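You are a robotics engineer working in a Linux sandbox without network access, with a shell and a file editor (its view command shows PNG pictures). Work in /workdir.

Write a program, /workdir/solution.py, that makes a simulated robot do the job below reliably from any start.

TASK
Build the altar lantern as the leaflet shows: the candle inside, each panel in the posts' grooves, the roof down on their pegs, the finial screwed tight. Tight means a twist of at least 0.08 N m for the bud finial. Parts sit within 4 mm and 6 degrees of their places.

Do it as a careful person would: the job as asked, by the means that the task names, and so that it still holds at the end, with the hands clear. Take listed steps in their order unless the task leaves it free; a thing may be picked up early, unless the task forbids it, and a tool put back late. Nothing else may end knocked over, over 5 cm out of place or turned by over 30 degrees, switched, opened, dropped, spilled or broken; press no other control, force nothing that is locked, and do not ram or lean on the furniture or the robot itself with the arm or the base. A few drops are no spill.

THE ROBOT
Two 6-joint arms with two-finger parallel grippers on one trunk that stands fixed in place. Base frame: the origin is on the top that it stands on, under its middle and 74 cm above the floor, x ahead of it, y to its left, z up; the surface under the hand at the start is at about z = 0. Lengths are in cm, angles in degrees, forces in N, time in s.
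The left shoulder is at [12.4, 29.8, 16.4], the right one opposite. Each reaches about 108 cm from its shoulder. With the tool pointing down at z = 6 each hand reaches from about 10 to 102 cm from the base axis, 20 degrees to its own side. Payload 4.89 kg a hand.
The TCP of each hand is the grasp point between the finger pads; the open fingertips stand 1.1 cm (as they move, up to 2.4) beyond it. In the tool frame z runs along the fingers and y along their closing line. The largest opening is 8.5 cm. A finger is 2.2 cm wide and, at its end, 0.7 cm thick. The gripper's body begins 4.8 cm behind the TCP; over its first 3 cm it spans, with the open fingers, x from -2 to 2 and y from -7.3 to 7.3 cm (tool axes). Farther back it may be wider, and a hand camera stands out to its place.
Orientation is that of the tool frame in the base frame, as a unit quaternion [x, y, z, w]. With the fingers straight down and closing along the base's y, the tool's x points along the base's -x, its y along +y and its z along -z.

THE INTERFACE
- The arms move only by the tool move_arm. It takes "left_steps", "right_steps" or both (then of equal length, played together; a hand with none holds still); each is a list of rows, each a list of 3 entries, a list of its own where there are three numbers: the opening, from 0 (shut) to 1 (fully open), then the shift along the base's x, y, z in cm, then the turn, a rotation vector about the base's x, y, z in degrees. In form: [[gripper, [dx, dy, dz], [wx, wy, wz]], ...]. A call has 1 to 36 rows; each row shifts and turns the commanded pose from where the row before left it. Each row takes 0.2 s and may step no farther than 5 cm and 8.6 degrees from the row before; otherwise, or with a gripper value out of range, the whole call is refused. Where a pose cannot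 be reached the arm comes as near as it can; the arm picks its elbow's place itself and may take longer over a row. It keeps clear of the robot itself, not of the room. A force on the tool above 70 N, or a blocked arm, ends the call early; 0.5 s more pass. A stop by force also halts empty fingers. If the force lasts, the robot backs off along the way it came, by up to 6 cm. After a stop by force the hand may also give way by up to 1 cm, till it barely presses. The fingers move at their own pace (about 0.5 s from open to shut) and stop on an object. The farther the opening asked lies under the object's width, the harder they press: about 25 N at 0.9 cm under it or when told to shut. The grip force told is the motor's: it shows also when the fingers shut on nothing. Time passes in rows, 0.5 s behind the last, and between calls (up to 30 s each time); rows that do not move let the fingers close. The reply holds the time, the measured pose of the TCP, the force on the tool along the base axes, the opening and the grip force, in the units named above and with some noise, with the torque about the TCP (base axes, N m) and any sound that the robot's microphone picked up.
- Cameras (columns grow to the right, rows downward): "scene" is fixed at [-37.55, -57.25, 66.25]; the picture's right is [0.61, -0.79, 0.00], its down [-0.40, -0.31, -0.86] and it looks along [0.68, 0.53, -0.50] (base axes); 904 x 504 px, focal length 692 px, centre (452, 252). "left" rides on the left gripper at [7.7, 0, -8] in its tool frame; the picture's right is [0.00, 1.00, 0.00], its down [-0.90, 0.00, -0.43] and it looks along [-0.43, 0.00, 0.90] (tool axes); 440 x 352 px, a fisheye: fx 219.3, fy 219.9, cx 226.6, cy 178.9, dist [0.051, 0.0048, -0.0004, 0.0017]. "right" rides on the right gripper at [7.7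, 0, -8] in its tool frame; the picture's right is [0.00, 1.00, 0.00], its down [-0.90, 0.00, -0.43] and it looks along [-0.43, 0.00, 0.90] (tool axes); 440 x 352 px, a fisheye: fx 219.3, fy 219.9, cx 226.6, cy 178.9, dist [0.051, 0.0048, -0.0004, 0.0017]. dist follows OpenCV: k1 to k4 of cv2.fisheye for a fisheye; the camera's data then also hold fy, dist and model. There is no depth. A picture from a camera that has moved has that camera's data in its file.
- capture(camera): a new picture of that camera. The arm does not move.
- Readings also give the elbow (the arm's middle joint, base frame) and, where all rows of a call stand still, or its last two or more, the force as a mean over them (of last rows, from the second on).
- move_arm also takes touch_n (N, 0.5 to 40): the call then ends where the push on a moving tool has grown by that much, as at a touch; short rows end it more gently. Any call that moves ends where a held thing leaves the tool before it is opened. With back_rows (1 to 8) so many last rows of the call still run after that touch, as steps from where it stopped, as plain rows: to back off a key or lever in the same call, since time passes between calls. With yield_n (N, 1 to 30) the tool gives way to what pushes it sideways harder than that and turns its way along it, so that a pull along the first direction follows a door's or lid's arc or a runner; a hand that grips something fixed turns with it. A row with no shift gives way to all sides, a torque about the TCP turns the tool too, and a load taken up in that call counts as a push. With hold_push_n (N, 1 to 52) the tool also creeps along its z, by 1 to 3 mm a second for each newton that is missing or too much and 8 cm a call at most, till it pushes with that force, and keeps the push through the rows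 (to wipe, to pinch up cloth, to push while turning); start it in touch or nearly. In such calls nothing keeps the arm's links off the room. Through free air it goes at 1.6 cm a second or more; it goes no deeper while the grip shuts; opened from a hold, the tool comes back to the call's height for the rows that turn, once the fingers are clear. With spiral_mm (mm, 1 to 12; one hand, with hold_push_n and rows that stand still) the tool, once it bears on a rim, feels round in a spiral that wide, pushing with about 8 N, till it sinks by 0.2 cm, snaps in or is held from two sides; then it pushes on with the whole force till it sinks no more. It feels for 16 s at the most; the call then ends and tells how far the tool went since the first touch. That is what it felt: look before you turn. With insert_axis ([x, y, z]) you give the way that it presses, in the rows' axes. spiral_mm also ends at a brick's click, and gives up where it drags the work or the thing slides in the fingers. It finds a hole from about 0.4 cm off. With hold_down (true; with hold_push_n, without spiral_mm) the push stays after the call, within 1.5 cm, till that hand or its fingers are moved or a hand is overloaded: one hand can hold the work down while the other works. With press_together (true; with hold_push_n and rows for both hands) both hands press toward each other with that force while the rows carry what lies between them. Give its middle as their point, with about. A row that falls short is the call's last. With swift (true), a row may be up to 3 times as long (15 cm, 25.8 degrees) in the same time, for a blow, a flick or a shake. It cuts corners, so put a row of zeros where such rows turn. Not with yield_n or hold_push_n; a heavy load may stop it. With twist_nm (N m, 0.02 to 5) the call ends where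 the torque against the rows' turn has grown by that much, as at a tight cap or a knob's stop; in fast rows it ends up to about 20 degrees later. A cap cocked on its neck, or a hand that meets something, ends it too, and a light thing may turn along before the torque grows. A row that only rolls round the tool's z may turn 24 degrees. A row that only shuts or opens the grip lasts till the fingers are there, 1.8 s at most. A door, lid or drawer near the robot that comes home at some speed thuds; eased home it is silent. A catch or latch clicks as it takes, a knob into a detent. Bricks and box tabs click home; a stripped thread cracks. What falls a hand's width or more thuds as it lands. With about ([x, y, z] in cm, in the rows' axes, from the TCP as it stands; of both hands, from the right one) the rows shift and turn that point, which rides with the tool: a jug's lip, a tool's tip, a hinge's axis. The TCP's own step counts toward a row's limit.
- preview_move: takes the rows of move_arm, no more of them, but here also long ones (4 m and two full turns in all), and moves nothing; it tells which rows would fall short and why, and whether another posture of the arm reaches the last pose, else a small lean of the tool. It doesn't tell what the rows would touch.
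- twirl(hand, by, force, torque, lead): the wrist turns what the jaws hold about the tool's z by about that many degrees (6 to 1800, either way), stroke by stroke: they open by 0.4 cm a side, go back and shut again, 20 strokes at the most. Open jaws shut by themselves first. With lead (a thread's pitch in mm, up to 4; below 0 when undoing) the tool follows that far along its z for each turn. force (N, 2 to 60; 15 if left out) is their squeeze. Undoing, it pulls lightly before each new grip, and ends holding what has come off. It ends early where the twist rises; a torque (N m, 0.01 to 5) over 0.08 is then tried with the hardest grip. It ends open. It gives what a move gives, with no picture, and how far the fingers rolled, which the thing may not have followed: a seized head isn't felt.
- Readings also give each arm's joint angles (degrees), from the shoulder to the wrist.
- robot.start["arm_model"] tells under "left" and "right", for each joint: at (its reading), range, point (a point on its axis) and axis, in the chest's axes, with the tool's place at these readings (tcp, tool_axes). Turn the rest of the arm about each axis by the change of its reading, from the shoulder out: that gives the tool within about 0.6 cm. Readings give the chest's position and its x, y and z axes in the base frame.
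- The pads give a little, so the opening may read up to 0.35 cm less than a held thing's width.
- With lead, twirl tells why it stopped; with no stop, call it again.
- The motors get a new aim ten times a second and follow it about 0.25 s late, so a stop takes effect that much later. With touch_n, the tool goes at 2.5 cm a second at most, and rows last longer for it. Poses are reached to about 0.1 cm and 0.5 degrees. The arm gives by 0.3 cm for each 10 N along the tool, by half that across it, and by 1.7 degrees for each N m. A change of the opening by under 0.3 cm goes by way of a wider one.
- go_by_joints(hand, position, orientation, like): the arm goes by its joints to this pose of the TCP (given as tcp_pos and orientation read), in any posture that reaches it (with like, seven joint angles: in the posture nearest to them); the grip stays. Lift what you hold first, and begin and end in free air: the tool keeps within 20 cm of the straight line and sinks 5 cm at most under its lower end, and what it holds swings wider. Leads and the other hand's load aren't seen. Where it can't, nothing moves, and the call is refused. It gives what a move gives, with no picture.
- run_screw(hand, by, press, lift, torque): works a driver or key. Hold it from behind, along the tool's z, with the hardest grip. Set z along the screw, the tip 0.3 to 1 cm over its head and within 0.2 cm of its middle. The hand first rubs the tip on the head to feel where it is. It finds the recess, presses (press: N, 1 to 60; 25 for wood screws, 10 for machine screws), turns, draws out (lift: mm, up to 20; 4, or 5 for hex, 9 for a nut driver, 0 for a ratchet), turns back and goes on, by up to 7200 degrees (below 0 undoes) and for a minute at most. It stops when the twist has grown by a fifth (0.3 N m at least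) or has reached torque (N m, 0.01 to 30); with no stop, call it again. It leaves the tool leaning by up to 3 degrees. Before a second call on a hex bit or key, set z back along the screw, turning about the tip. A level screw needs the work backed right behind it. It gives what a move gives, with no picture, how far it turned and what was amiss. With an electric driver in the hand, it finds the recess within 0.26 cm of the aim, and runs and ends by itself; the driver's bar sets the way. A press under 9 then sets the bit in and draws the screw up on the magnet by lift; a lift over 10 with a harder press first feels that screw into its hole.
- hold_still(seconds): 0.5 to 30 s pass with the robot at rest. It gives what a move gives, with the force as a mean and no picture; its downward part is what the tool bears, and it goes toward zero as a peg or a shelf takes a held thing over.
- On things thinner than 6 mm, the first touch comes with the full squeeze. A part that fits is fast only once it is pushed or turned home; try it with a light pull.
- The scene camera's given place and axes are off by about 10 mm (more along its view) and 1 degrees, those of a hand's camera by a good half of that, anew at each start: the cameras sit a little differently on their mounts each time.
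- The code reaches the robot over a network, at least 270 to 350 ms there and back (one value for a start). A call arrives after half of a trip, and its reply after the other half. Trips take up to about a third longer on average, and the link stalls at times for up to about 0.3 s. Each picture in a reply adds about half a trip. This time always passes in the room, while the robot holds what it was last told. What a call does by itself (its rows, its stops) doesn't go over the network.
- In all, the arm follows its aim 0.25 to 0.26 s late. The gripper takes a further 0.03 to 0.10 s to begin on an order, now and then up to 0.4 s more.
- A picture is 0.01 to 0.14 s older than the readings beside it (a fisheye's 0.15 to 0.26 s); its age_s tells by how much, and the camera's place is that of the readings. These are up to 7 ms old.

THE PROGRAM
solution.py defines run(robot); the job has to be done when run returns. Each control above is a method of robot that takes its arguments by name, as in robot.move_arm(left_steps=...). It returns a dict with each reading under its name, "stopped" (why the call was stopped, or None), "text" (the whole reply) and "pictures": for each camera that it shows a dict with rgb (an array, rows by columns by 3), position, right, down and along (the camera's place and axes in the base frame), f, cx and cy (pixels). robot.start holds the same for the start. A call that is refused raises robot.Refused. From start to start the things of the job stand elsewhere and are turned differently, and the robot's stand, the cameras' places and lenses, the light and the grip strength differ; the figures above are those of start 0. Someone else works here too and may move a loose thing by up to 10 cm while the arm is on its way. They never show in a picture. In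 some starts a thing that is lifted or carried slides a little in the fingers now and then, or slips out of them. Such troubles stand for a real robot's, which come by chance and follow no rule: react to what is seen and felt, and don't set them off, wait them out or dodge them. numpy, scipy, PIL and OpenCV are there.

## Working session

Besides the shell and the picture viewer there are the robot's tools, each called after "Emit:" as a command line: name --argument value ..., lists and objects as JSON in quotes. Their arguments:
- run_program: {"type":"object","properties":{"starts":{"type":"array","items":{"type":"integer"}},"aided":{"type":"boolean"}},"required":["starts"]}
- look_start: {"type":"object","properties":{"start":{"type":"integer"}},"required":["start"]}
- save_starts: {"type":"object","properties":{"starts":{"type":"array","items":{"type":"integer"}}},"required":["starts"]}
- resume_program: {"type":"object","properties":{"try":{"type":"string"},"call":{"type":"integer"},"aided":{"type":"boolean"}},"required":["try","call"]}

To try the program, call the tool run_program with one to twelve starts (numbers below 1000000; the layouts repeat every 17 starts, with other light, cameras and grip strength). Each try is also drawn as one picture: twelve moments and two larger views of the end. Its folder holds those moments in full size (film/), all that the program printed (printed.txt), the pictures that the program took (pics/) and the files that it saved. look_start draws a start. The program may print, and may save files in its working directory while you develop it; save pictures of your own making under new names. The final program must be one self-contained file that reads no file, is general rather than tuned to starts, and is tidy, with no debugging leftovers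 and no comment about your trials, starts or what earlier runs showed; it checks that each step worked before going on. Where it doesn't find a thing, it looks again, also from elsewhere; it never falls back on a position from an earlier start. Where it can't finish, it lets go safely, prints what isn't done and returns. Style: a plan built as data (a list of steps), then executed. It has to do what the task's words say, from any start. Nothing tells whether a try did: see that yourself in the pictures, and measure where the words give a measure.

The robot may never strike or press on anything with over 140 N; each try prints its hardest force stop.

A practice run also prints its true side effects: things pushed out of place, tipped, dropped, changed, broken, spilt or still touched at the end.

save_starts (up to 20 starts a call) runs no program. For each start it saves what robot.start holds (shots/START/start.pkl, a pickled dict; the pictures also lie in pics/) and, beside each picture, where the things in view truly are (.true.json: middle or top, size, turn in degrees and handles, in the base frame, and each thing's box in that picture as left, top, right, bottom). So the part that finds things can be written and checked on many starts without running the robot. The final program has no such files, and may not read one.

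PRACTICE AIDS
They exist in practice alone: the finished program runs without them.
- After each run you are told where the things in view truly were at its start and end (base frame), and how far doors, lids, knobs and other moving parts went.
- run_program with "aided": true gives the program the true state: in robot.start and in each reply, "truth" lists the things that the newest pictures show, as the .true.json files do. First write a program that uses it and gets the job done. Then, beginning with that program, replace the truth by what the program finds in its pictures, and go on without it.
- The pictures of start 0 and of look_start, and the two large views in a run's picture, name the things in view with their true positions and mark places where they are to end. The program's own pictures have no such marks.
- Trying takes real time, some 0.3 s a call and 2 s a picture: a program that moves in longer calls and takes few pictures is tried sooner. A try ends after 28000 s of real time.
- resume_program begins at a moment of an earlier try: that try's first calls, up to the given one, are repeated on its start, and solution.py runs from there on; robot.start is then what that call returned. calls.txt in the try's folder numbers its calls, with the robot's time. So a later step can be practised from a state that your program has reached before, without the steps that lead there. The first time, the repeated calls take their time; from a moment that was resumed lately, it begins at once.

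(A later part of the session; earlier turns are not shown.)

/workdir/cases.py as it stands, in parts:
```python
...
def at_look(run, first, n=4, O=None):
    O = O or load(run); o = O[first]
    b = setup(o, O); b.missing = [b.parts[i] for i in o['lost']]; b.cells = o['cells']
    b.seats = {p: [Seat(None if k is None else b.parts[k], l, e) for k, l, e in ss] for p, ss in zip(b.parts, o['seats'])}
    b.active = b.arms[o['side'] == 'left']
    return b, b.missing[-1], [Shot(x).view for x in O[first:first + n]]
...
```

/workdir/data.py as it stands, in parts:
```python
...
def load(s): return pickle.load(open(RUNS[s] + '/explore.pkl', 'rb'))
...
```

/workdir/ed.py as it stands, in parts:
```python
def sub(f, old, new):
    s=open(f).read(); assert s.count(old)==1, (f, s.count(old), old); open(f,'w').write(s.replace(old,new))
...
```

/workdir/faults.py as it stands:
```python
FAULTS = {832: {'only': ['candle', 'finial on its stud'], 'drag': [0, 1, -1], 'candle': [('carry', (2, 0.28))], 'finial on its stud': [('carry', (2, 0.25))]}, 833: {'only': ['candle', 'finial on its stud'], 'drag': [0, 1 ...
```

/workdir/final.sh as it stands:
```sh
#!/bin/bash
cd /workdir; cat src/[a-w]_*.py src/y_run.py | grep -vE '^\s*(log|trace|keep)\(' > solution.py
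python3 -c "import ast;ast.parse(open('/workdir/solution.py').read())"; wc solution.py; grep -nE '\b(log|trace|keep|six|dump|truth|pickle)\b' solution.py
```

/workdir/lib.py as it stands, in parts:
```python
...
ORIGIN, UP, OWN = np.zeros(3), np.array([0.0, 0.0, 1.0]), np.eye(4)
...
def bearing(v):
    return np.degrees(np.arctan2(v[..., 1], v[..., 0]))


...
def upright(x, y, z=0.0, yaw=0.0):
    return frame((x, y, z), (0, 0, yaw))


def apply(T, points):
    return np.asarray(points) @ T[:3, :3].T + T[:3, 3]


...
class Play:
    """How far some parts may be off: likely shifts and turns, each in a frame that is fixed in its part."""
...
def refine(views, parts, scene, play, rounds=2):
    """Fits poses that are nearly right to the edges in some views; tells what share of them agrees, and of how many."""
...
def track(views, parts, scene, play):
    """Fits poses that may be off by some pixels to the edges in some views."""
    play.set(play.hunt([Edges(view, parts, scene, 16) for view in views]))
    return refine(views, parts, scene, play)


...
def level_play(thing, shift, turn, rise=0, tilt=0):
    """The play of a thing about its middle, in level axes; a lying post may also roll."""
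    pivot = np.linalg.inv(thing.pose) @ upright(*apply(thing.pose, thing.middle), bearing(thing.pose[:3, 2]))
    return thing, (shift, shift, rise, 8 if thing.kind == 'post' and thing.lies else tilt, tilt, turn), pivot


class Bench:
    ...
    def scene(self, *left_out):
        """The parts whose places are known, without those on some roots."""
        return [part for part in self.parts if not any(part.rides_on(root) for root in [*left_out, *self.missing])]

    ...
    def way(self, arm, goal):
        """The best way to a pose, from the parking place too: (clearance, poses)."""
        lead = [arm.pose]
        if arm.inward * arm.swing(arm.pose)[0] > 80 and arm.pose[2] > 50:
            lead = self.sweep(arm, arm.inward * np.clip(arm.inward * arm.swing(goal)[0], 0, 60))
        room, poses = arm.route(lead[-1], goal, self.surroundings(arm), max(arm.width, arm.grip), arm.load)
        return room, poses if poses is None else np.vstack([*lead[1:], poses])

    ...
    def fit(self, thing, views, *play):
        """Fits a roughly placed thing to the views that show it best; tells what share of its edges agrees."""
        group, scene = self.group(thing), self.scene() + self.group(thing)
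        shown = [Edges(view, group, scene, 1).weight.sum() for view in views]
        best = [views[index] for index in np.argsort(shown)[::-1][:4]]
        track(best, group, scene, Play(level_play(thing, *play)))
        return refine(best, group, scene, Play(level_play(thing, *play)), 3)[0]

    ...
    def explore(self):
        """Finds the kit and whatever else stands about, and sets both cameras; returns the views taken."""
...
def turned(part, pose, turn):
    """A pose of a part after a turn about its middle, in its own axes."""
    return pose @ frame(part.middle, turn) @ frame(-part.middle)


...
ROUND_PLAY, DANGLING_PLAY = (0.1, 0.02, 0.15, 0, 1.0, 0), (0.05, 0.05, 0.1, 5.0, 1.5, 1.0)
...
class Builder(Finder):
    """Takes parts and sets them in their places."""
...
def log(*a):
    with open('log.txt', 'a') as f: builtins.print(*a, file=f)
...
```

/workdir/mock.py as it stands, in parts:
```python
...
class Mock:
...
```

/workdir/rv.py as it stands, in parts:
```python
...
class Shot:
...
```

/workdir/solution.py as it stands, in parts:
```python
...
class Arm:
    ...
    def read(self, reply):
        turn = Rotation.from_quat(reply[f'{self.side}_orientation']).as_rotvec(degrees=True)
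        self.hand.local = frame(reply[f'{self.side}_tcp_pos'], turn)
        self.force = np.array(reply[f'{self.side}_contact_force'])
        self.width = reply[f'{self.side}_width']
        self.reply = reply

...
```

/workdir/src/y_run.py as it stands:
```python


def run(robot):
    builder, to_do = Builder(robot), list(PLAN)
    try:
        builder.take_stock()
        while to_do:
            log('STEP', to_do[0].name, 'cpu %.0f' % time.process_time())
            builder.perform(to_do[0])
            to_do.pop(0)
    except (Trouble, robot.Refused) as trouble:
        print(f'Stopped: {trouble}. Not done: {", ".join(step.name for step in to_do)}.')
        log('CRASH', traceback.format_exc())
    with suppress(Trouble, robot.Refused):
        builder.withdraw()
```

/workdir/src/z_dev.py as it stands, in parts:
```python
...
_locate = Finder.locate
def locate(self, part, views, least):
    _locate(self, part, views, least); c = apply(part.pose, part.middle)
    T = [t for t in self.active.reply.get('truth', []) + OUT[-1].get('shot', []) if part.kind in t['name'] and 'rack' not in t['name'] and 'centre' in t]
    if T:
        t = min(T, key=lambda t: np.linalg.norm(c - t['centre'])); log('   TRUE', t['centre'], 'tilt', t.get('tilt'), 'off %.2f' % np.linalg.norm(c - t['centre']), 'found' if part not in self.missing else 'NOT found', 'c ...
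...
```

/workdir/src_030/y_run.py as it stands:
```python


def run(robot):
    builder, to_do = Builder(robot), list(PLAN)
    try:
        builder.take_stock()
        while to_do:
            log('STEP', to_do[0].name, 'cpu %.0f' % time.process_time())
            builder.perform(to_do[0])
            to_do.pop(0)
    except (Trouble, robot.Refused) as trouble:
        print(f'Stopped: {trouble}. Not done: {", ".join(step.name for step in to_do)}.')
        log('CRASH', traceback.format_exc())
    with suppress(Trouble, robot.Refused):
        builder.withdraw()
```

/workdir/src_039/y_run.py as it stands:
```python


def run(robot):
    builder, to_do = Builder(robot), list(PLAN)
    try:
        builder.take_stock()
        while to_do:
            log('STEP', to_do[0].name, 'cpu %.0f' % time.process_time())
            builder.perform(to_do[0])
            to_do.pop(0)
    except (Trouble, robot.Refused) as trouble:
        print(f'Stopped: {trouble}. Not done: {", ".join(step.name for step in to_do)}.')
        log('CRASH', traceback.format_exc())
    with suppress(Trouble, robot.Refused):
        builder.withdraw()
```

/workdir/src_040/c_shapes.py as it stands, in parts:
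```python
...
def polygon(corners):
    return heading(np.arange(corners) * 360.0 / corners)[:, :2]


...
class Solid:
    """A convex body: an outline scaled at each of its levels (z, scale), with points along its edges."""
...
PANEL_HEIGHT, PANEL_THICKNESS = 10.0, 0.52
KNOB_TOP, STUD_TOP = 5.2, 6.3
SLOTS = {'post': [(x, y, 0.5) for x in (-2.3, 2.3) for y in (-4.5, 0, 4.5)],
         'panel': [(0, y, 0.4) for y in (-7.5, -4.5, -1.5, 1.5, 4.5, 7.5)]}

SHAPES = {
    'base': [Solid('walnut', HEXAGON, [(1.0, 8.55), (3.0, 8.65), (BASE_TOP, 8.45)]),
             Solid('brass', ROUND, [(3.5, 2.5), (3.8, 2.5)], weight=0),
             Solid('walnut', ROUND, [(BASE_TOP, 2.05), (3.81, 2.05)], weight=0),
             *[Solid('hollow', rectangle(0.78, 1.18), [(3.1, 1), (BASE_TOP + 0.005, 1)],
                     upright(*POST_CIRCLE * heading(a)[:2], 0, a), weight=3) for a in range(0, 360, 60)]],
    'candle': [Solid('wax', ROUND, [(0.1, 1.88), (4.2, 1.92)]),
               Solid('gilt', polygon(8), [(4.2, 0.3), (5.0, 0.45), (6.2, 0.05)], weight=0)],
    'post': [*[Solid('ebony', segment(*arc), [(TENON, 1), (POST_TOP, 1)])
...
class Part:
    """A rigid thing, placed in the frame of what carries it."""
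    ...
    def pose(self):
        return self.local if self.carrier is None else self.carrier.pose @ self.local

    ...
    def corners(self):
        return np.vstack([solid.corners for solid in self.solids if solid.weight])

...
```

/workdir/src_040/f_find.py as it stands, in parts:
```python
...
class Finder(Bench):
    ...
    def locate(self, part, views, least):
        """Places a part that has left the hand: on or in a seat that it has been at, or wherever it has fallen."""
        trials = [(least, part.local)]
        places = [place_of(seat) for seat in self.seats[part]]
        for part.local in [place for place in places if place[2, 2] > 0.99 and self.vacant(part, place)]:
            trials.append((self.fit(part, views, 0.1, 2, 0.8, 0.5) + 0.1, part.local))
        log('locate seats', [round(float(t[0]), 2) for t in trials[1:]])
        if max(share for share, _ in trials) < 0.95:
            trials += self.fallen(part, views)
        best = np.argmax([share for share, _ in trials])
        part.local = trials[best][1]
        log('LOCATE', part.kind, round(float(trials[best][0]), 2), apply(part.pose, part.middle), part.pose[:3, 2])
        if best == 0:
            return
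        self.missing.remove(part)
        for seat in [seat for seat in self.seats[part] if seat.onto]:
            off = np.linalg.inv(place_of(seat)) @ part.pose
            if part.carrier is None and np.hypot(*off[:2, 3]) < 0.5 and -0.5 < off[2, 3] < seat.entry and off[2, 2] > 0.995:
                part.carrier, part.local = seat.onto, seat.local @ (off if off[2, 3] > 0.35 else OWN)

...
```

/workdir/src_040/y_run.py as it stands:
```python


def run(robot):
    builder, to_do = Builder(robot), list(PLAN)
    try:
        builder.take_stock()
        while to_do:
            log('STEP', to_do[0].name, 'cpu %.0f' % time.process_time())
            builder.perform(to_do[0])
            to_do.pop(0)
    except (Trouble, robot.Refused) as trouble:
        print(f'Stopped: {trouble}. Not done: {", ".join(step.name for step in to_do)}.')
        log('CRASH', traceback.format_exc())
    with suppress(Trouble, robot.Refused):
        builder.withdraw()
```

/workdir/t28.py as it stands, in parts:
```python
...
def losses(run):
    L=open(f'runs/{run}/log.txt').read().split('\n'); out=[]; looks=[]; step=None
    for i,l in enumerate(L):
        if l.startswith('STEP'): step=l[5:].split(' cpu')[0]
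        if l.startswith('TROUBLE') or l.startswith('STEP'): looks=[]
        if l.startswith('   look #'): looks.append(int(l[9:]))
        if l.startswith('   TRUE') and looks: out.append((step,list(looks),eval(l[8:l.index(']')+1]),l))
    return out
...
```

View /workdir/view/a.png

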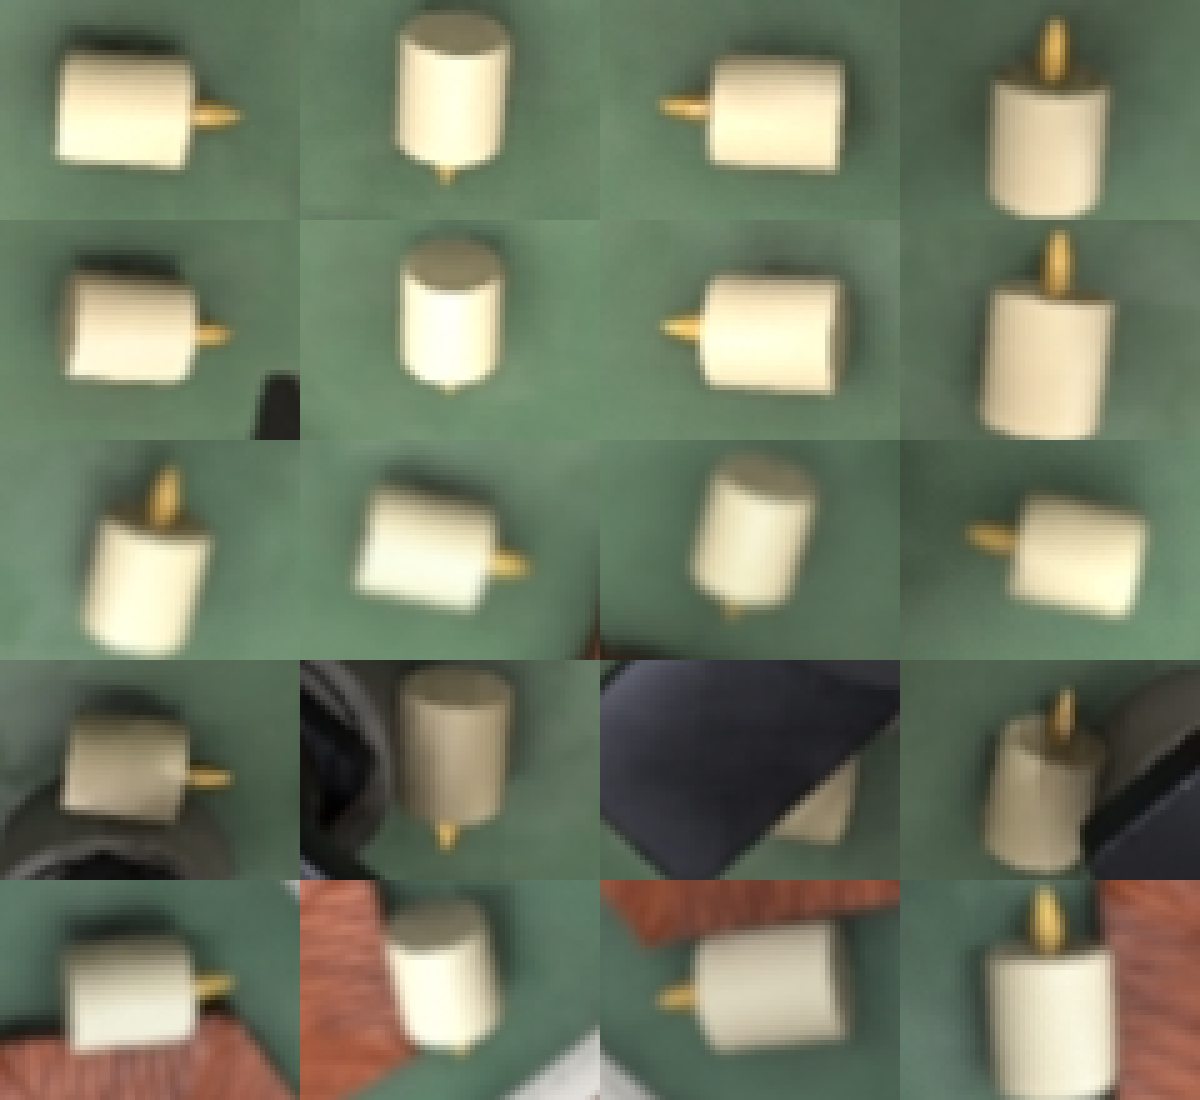

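```bash
cd /workdir; python3 - <<'E'
from ed import *
C='src/c_shapes.py'
sub(C,"(5.0, 0.45), (6.2, 0.05)], weight=0)","(5.0, 0.45), (6.2, 0.05)], weight=0.8)")
sub(C,"for solid in self.solids if solid.weight])","for solid in self.solids if solid.weight >= 1])")
E
./build.sh src/y_run.py src/z_dev.py
cat > t44.py <<'E'
from t28 import *
import multiprocessing as mp
def one(a):
    run,(step,looks,c,l)=a
    n=min(4,len(looks)); out=f'{run} {l[8:40]}'
    for w in (0,0.8):
        SHAPES['candle'][1].weight=w
        b,part,V=at_look(run,looks[-n],n); del L[:]; b.locate(part,V,0.75); p=apply(part.pose,3.1*UP)
        T=part.local; s=[]
        for part.local in (T,turned(part,T,(0,180,0))): s.append(b.fit(part,V,0.4,4))
        out+=f' | w {w} off {np.linalg.norm(p-c):.2f} up {T[2,2]:.2f} share {s[0]:.2f} flipped {s[1]:.2f}'
    return out
def held(run):
    O=load(run); out=run
    from rv import Shot
    ks=[i for i,o in enumerate(O) if o['parts'][4][2]=='hand'][:2]
    for k in [ks[0]-1]+ks:
        R=[]
        for w in (0,0.8):
            SHAPES['candle'][1].weight=w
            o=O[k]; b=Builder(Mock(O)); arm=b.arms[o['side']=='left']; arm.hand.local=o['tool']
            for p,(kk,l,c) in zip(b.parts,o['parts']): p.local=l.copy(); p.carrier=None if c is None else arm.hand if c=='hand' else b.parts[c]
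            b.missing=[]; part=b.things['candle']; v=Shot(o).view
            play=Play((part,ROUND_PLAY,upright(0,0,3.6,bearing(part.local[1,:3])-90))) if part.carrier else Play(level_play(part,0.25,1.5))
            s,_=track([v],[part],b.scene(),play); R.append((s,part.pose[:3,3]))
        out+=f' | {R[0][0]:.2f}->{R[1][0]:.2f} d {10*np.linalg.norm(R[0][1]-R[1][1]):.2f}mm'
    return out
if __name__=='__main__':
    runs=[r.split('/')[-2] for a in ('039','040','041','042') for r in sorted(glob.glob(f'runs/{a}*/explore.pkl'))]
    jobs=[(r,x) for r in runs for x in losses(r)[:4] if x[0]=='candle']
    with mp.Pool(2) as P:
        for r in P.imap(held,[r for r in runs if r[-3:] not in ('830','831')]): print(r,flush=True)
        for r in P.imap(one,jobs): print(r,flush=True)
E
OMP_NUM_THREADS=1 timeout 570 python3 t44.py
```

```text
039_start818 | 0.97->0.97 d 0.06mm | 0.74->0.70 d 0.10mm | 0.67->0.71 d 0.04mm
039_start819 | 1.00->1.00 d 0.07mm | 0.91->0.80 d 0.13mm | 0.72->0.60 d 0.20mm
039_start820 | 0.99->0.99 d 0.07mm | 0.71->0.76 d 0.13mm | 0.74->0.61 d 0.04mm
039_start821 | 0.93->0.90 d 0.09mm | 0.74->0.61 d 0.18mm | 0.67->0.72 d 0.20mm
039_start822 | 0.99->0.97 d 0.05mm | 0.68->0.66 d 0.05mm
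039_start823 | 0.94->0.95 d 0.06mm | 0.34->0.25 d 0.37mm | 0.84->0.84 d 0.11mm
040_start824 | 0.97->0.97 d 0.06mm | 0.63->0.54 d 0.01mm
040_start825 | 0.99->0.99 d 0.05mm | 0.80->0.72 d 0.07mm | 0.74->0.71 d 0.13mm
040_start826 | 0.94->0.94 d 0.09mm | 0.71->0.71 d 0.13mm | 0.73->0.74 d 0.03mm
040_start827 | 1.00->1.00 d 0.07mm | 0.63->0.72 d 0.05mm | 0.45->0.45 d 0.00mm
040_start828 | 0.98->0.97 d 0.06mm | 0.65->0.63 d 0.13mm | 0.60->0.66 d 0.30mm
040_start829 | 1.00->0.85 d 0.03mm | 0.83->0.66 d 0.02mm
041_start824 | 0.97->0.97 d 0.06mm | 0.63->0.53 d 0.05mm | 0.63->0.69 d 0.10mm
041_start829 | 1.00->0.86 d 0.04mm | 0.80->0.65 d 0.02mm | 0.64->0.71 d 0.13mm
042_start832 | 0.99->0.99 d 0.06mm | 0.67->0.62 d 0.13mm | 0.65->0.49 d 0.00mm
042_start833 | 0.97->0.91 d 0.07mm | 0.77->0.65 d 0.24mm
042_start834 | 0.92->0.92 d 0.06mm | 0.66->0.62 d 0.06mm | 0.74->0.68 d 0.18mm
042_start835 | 0.97->0.97 d 0.05mm | 0.71->0.64 d 0.06mm | 0.69->0.68 d 0.10mm
039_start818 [17.6, -1.2, 6.3] tilt 0 off 1.0 | w 0 off 0.12 up 1.00 share 0.89 flipped 0.88 | w 0.8 off 0.11 up 1.00 share 0.89 flipped 0.88
039_start819 [26.8, 4.0, 3.1] tilt 0 off 1.05 | w 0 off 0.10 up 1.00 share 0.97 flipped 0.97 | w 0.8 off 0.10 up 1.00 share 0.98 flipped 0.97
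039_start820 [30.4, -8.4, 3.1] tilt 0 off 1.0 | w 0 off 0.10 up 1.00 share 0.98 flipped 0.98 | w 0.8 off 0.10 up 1.00 share 0.99 flipped 0.98
039_start821 [22.8, -4.7, 3.1] tilt 0 off 1.0 | w 0 off 0.12 up 1.00 share 1.00 flipped 1.00 | w 0.8 off 0.12 up 1.00 share 1.00 flipped 1.00
039_start822 [20.6, -39.5, 1.9] tilt 90 off 1 | w 0 off 0.05 up 0.00 share 0.85 flipped 0.78 | w 0.8 off 0.04 up 0.00 share 0.82 flipped 0.64
039_start823 [21.4, -3.8, 6.3] tilt 0 off 1.0 | w 0 off 0.11 up 1.00 share 0.88 flipped 0.88 | w 0.8 off 0.11 up 1.00 share 0.90 flipped 0.88
040_start824 [29.4, -9.0, 1.9] tilt 90 off 1. | w 0 off 0.11 up 0.00 share 0.92 flipped 0.91 | w 0.8 off 0.09 up 0.00 share 0.90 flipped 0.78
040_start825 [18.9, -27.9, 3.1] tilt 0 off 1. | w 0 off 0.12 up 1.00 share 0.98 flipped 0.98 | w 0.8 off 0.12 up 1.00 share 0.98 flipped 0.98
040_start826 [30.5, -3.3, 6.3] tilt 0 off 1.0 | w 0 off 0.12 up 1.00 share 0.88 flipped 0.89 | w 0.8 off 0.11 up 1.00 share 0.90 flipped 0.89
040_start827 [15.7, 7.2, 1.9] tilt 90 off 1.0 | w 0 off 0.08 up 0.00 share 0.95 flipped 0.94 | w 0.8 off 0.08 up 0.00 share 0.93 flipped 0.79
040_start828 [23.2, -9.7, 6.3] tilt 0 off 1.0 | w 0 off 0.11 up 1.00 share 0.88 flipped 0.87 | w 0.8 off 0.11 up 1.00 share 0.89 flipped 0.88
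040_start829 [46.0, 4.1, 1.9] tilt 90 off 0.9 | w 0 off 0.03 up 0.00 share 0.89 flipped 0.86 | w 0.8 off 0.04 up 0.00 share 0.87 flipped 0.72
041_start824 [28.8, -6.0, 6.3] tilt 0 off 1.0 | w 0 off 0.10 up 1.00 share 0.90 flipped 0.90 | w 0.8 off 0.10 up 1.00 share 0.91 flipped 0.90
041_start829 [41.9, 15.2, 1.9] tilt 90 off 0. | w 0 off 0.03 up 0.00 share 0.97 flipped 0.90 | w 0.8 off 0.05 up 0.00 share 0.95 flipped 0.76
042_start832 [26.4, -30.7, 1.9] tilt 90 off 0 | w 0 off 0.07 up -0.00 share 0.95 flipped 0.98 | w 0.8 off 0.05 up -0.00 share 0.93 flipped 0.81
042_start832 [23.5, -33.6, 1.9] tilt 90 off 1 | w 0 off 0.07 up -0.00 share 0.99 flipped 0.96 | w 0.8 off 0.05 up -0.00 share 0.98 flipped 0.82
042_start832 [25.9, -36.4, 1.9] tilt 90 off 1 | w 0 off 0.05 up -0.00 share 0.96 flipped 0.97 | w 0.8 off 0.03 up -0.00 share 0.95 flipped 0.82
042_start832 [22.6, -34.4, 1.9] tilt 90 off 0 | w 0 off 1.92 up -0.00 share 0.98 flipped 0.97 | w 0.8 off 0.03 up -0.00 share 0.97 flipped 0.83
042_start833 [5.6, 3.3, 1.9] tilt 90 off 1.02 | w 0 off 0.11 up 0.00 share 0.91 flipped 0.90 | w 0.8 off 0.11 up 0.00 share 0.89 flipped 0.77
042_start834 [17.6, -20.7, 1.9] tilt 90 off 1 | w 0 off 0.11 up 0.00 share 0.94 flipped 0.91 | w 0.8 off 0.09 up 0.00 share 0.90 flipped 0.79
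042_start834 [13.7, -13.7, 1.9] tilt 90 off 1 | w 0 off 0.08 up 0.00 share 0.95 flipped 0.90 | w 0.8 off 0.09 up 0.00 share 0.91 flipped 0.78
042_start834 [16.5, -10.9, 1.9] tilt 90 off 1 | w 0 off 0.11 up 0.00 share 0.93 flipped 0.89 | w 0.8 off 0.05 up 0.00 share 0.89 flipped 0.76
042_start834 [12.7, -11.7, 1.9] tilt 90 off 1 | w 0 off 0.06 up 0.00 share 0.75 flipped 0.71 | w 0.8 off 3.84 up 0.00 share 0.28 flipped 0.29
042_start835 [14.6, -11.3, 3.1] tilt 0 off 0. | w 0 off 0.05 up 1.00 share 1.00 flipped 1.00 | w 0.8 off 0.04 up 1.00 share 1.00 flipped 1.00
```

```bash
cd /workdir; python3 - <<'E'
from ed import *
C='src/c_shapes.py'; F='src/f_find.py'
sub(C,"""               Solid('gilt', polygon(8), [(4.2, 0.3), (5.0, 0.45), (6.2, 0.05)], weight=0.8)],
""","""               Solid('gilt', polygon(8), FLAME, weight=0)],
    'flame': [Solid('gilt', polygon(8), FLAME)],
""")
sub(C,"KNOB_TOP, STUD_TOP = 5.2, 6.3\n","KNOB_TOP, STUD_TOP = 5.2, 6.3\nFLAME = [(4.2, 0.3), (5.0, 0.45), (6.2, 0.05)]\n")
sub(C,"for solid in self.solids if solid.weight >= 1])","for solid in self.solids if solid.weight])")
sub(F,'''    def locate(self, part, views, least):
''','''    def find_flame(self, candle, views):
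        """Tells the ends of a lying candle apart, since its body looks the same either way."""
        ends = []
        for candle.local in (candle.local, turned(candle, candle.local, (0, 180, 0))):
            flame = Part('flame', OWN, candle)
            share, amount = refine(views, [flame], self.scene(), Play((flame, (0.05, 0.05, 0.05, 0, 0, 0), OWN)))
            ends.append(((share - 0.5) * amount, candle.local))
        log('FLAME', [round(float(e[0]), 1) for e in ends])
        candle.local = max(ends, key=lambda end: end[0])[1]

    def locate(self, part, views, least):
''')
sub(F,'''        self.missing.remove(part)
        for seat in [''','''        self.missing.remove(part)
        if part.kind == 'candle' and part.lies:
            self.find_flame(part, views)
        for seat in [''')
E
./build.sh src/y_run.py src/z_dev.py
cat > t44.py <<'E'
from t28 import *
import multiprocessing as mp
def one(a):
    run,(step,looks,c,l)=a
    n=min(4,len(looks)); out=f'{run} {l[8:40]}'
    b,part,V=at_look(run,looks[-n],n); del L[:]; b.locate(part,V,0.75); p=apply(part.pose,3.1*UP)
    return out+f' off {np.linalg.norm(p-c):.2f} {[x for x in L if x.startswith("FLAME")]}'
if __name__=='__main__':
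    runs=[r.split('/')[-2] for a in ('039','040','041','042') for r in sorted(glob.glob(f'runs/{a}*/explore.pkl'))]
    jobs=[(r,x) for r in runs for x in losses(r)[:5] if x[0]=='candle' and 'tilt 9' in x[3]]
    with mp.Pool(2) as P:
        for r in P.imap(one,jobs): print(r,flush=True)
E
OMP_NUM_THREADS=1 timeout 570 python3 t44.py; grep -n "^   TRUE" -B0 runs/042_start833/log.txt; tail -5 runs/042_start833/log.txt | cut -c1-200
```

```text
039_start822 [20.6, -39.5, 1.9] tilt 90 off 1 off 0.05 ['FLAME [0.3, -16.6]']
040_start824 [29.4, -9.0, 1.9] tilt 90 off 1. off 0.11 ['FLAME [10.0, -14.4]']
040_start827 [15.7, 7.2, 1.9] tilt 90 off 1.0 off 0.08 ['FLAME [10.8, -18.3]']
040_start829 [46.0, 4.1, 1.9] tilt 90 off 0.9 off 0.03 ['FLAME [8.6, -18.4]']
041_start829 [41.9, 15.2, 1.9] tilt 90 off 0. off 0.03 ['FLAME [16.0, -18.0]']
042_start832 [26.4, -30.7, 1.9] tilt 90 off 0 off 0.07 ['FLAME [8.9, -20.0]']
042_start832 [23.5, -33.6, 1.9] tilt 90 off 1 off 0.07 ['FLAME [12.9, -15.3]']
042_start832 [25.9, -36.4, 1.9] tilt 90 off 1 off 0.05 ['FLAME [13.0, -17.2]']
042_start832 [22.6, -34.4, 1.9] tilt 90 off 0 off 0.03 ['FLAME [-16.4, 12.2]']
042_start832 [22.5, -34.3, 1.9] tilt 90 off 1 off 0.09 ['FLAME [-18.1, 19.0]']
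042_start833 [5.6, 3.3, 1.9] tilt 90 off 1.02 off 0.11 ['FLAME [10.5, -12.4]']
042_start834 [17.6, -20.7, 1.9] tilt 90 off 1 off 0.11 ['FLAME [3.6, -15.6]']
042_start834 [13.7, -13.7, 1.9] tilt 90 off 1 off 0.08 ['FLAME [7.3, -16.6]']
042_start834 [16.5, -10.9, 1.9] tilt 90 off 1 off 0.11 ['FLAME [4.5, -15.6]']
042_start834 [12.7, -11.7, 1.9] tilt 90 off 1 off 0.06 ['FLAME [4.1, -15.2]']
188:   TRUE [5.6, 3.3, 1.9] tilt 90 off 1.02 found carrier None
    raise Trouble(f'{step.name} keeps failing')
<run_path>.Trouble: candle keeps failing

travel left [ -15.87   21.29   52.12 -110.11   -0.12   -0.23] room 2.5
   [327] l 18r  pose=[ -15.96   21.34   51.98 -109.79   -0.09   -0.07] miss=[-0.9  0.5 -1.4] F=[-0.3 -0.1  0. ] w=1.72 g=0.0  
```

```bash
cd /workdir; ./final.sh; awk 'length>125 {print FILENAME": "FNR": "length": "$0}' solution.py; grep -nE "open\(|import |faults|START|os\.|time\." solution.py; grep -n "#" solution.py | cut -c1-170; sed -n '/def escapes/,/def approach_upright/p' solution.py; python3 - <<'E'
import ast,builtins,re
src=open('/workdir/solution.py').read(); t=ast.parse(src)
names={n.id for n in ast.walk(t) if isinstance(n,ast.Name) and isinstance(n.ctx,ast.Load)}|{n.attr for n in ast.walk(t) if isinstance(n,ast.Attribute)}
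defs=[n.name for n in ast.walk(t) if isinstance(n,(ast.FunctionDef,ast.ClassDef))]
stores={n.id for n in ast.walk(t) if isinstance(n,ast.Name) and isinstance(n.ctx,ast.Store)}
imps={(a.asname or a.name) for n in ast.walk(t) if isinstance(n,(ast.Import,ast.ImportFrom)) for a in n.names}
args={a.arg for n in ast.walk(t) if isinstance(n,ast.arguments) for a in n.args+[x for x in (n.vararg,n.kwarg) if x]}|{n.name for n in ast.walk(t) if isinstance(n,ast.ExceptHandler)}
print('unused',[d for d in [*defs,*stores,*imps] if d not in names and not d.startswith('_')])
print('undefined',[n.id for n in ast.walk(t) if isinstance(n,ast.Name) and isinstance(n.ctx,ast.Load) and n.id not in {*defs,*stores,*imps,*args,*dir(builtins)}])
for f in ast.walk(t):
    if isinstance(f,ast.FunctionDef):
        s={n.id for n in ast.walk(f) if isinstance(n,ast.Name) and isinstance(n.ctx,ast.Store)}; l={n.id for n in ast.walk(f) if isinstance(n,ast.Name) and isinstance(n.ctx,ast.Load)}
        if s-l-{'_'}: print(f.name,s-l-{'_'})
E
```

```text
 1873 11548 96647 solution.py
779:    red, green, blue = np.moveaxis(np.log(np.asarray(rgb, np.float32) + 0.03), -1, 0)
2:import itertools
3:from collections import namedtuple
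4:from contextlib import suppress
6:import cv2
7:import numpy as np
8:from scipy.ndimage import binary_dilation, binary_erosion, binary_fill_holes, binary_opening, gaussian_filter1d
9:from scipy.spatial import cKDTree
10:from scipy.spatial.distance import cdist
11:from scipy.spatial.transform import Rotation
14:# ---------------------------------------------------------------- geometry
109:# ---------------------------------------------------------------- the arms
112:LOOSE_HEIGHT = 6.3  # of the tallest thing that someone may have put in the way
205:        cap = bend - link - 2.5 * link[:, 2:].clip(0) * UP  # the rim of this housing hangs lower where it leans
261:        # What is tight at either end may stay as tight on the way up and down; a joint may also on the way across.
377:# ---------------------------------------------------------------- the kit's shapes
520:# ---------------------------------------------------------------- seeing
522:# Colours (from above, from the side) as multiples of the bench's red, green and blue.
652:        # Shadows change brightness but not hue, so a step in brightness counts only where it is large.
671:            # In the hand's shade a top may be darker than its sides.
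775:# ---------------------------------------------------------------- finding things on the bench
875:        # No view passes close before the leaflet, which leans back; it rises no steeper than this.
958:# ---------------------------------------------------------------- the bench
960:# For each thing: the slices in which it is looked for, and the turn after which it looks the same from afar.
992:        self.margin = 1.5  # of room on the way to a look; less will do once the bench is mapped
1007:    # Getting about.
1054:    # Looking.
1197:# ---------------------------------------------------------------- finding what was moved or dropped
1199:# A seat is a place on something (None: the bench), and how far over it the part first meets its rim.
1364:# ---------------------------------------------------------------- handling the parts
1366:# height: of the TCP over the part's foot; bite: how far the fingers reach down its sides;
1367:# opening, shut, width: of the jaws before, asked and when holding; turns, pitches: of the tool about the part, best first;
1368:# period: the turn after which the part fits its place again; twists: what eases it past the rim of its place;
1369:# play: how it may shift in the jaws (a panel shows the camera only its edge, so its slide is felt instead).
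1396:# A grasp is the tool's frame in the part's, and the turn with which the part is then set down.
1425:            # The fingertips stop short of what the part lies or leans on.
1457:    turns = 0.0  # that the finial has made on its thread
1458:    put_off = ()  # the parts for which there was no room in this step
1459:    gripped = None  # the held part's frame in the hand, and the width of the jaws, when they shut
1463:        # The fingers are known to fit between a standing part's neighbours on its rack and on the lantern.
1466:        # The shapes are rough, so a part that is astray gets less room; a lying post only if waiting has not helped.
1617:            # It meets the rim early, so it has slid down in the jaws.
1848:# ---------------------------------------------------------------- the plan
    def escapes(self, part):
        """Shifts that bring a lying part into the open, best first; across its length the fingertips hold it best."""
        scene, edges = self.scene(part), outline([part])[:, :2]
        columns, cells = cKDTree(self.columns(part)[:, :2]), cKDTree(self.cells)
        height, rated = settled(part, part.pose, scene)[2, 3], []
        for way in heading(np.arange(0, 360, 15)):
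            for length in np.arange(0.5, 10.1, 0.5):
                if settled(part, frame(length * way) @ part.pose, scene)[2, 3] > height + 0.1:
                    break
                there = edges + length * way[:2]
                room = columns.query(there)[0].min()
                if length % 2 == 0 and room > 2 and cells.query(there)[0].max() < 1:
                    rated.append((0.15 * length - min(room, 6) + 6 * (way @ part.pose[:3, 2]) ** 2, length * way))
        return [shift for _, shift in sorted(rated, key=lambda entry: entry[0])]

    def drag(self, part):
        """Sets the fingertips on a part that lies hemmed in and draws it into the open, if a hand can get at it."""
        opening, shifts = 0.45 * LYING[part.kind].width, self.escapes(part)
        x, y, z = apply(part.pose, part.middle)
        top = outline([part])[:, 2].max()
        for arm in (self.active, self.other(self.active)) if shifts else ():
            self.make_way(arm)
            arm.grip, scene = opening, (self.surroundings(arm, part), opening, NO_LOAD)
            for shift, turn in itertools.product(shifts[:12], (0, 180)):
                first = arm.unwound(tool_pose((x, y, top + fingertip(opening)), bearing(part.pose[:3, 2]) + turn))
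                stroke = arm.leg(first, first + tool_pose(shift, 0))
                room, there = self.way(arm, raised(first, 3)) if arm.clearance(stroke, *scene) > -0.5 else (0, None)
                if room > 0.5 and not arm.refuses(there, stroke):
                    arm.follow(there)
                    self.lose(part)
                    if not arm.glide(raised(first, 0.8)) and arm.lower(top - z + 1, 0.2, 3):
                        arm.send([(shift / 20, STILL[1])] * 20, hold_push_n=8, insert_axis=[0, 0, -1])
                        part.local = frame(shift) @ part.local
                    return arm.rise(4)

    def rescue(self, part, seat):
        """Takes a part that is astray to a seat; where that is too cramped, by way of a clear spot."""
        if part.kind == 'post' and part.lies:
            self.find_roll(part)
        with suppress(Cramped):
            self.effort(part, seat)
            return self.move(part, seat)
        rated = [(self.detour(part, spot, seat), spot) for spot in list(self.clear_spots(part))]
        for cost, spot in sorted(rated, key=lambda entry: entry[0])[:4]:
            if cost < np.inf:
                with suppress(Cramped):
                    self.effort(part, spot)
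                    self.move(part, spot)
                    break
        self.effort(part, seat)
        self.move(part, seat)

    def mount(self, part, seat):
        """Sets a part in its place; a post or panel that is astray is first stood in its rack again."""
        if part in self.put_off and part.lies and part.kind in LYING and part not in self.missing:
            self.drag(part)
        if part in self.missing:
            self.search(part)
            if part.carrier is seat.onto and np.allclose(part.local[:3, 3], seat.local[:3, 3]):
                return
        if part.astray and part.kind in SLOTS:
            self.rescue(part, self.seats[part][0])
        if part.astray:
            self.rescue(part, seat)
        else:
            self.move(part, seat)
        self.inspect(part)

    def approach_upright(self, part):
unused []
undefined []
```

```bash
cd /workdir; cp solution.py final_043.py; cp -r src src_043; md5sum solution.py
```

```text
ba0431215752d264cfbf4fa883057b93  solution.py
```

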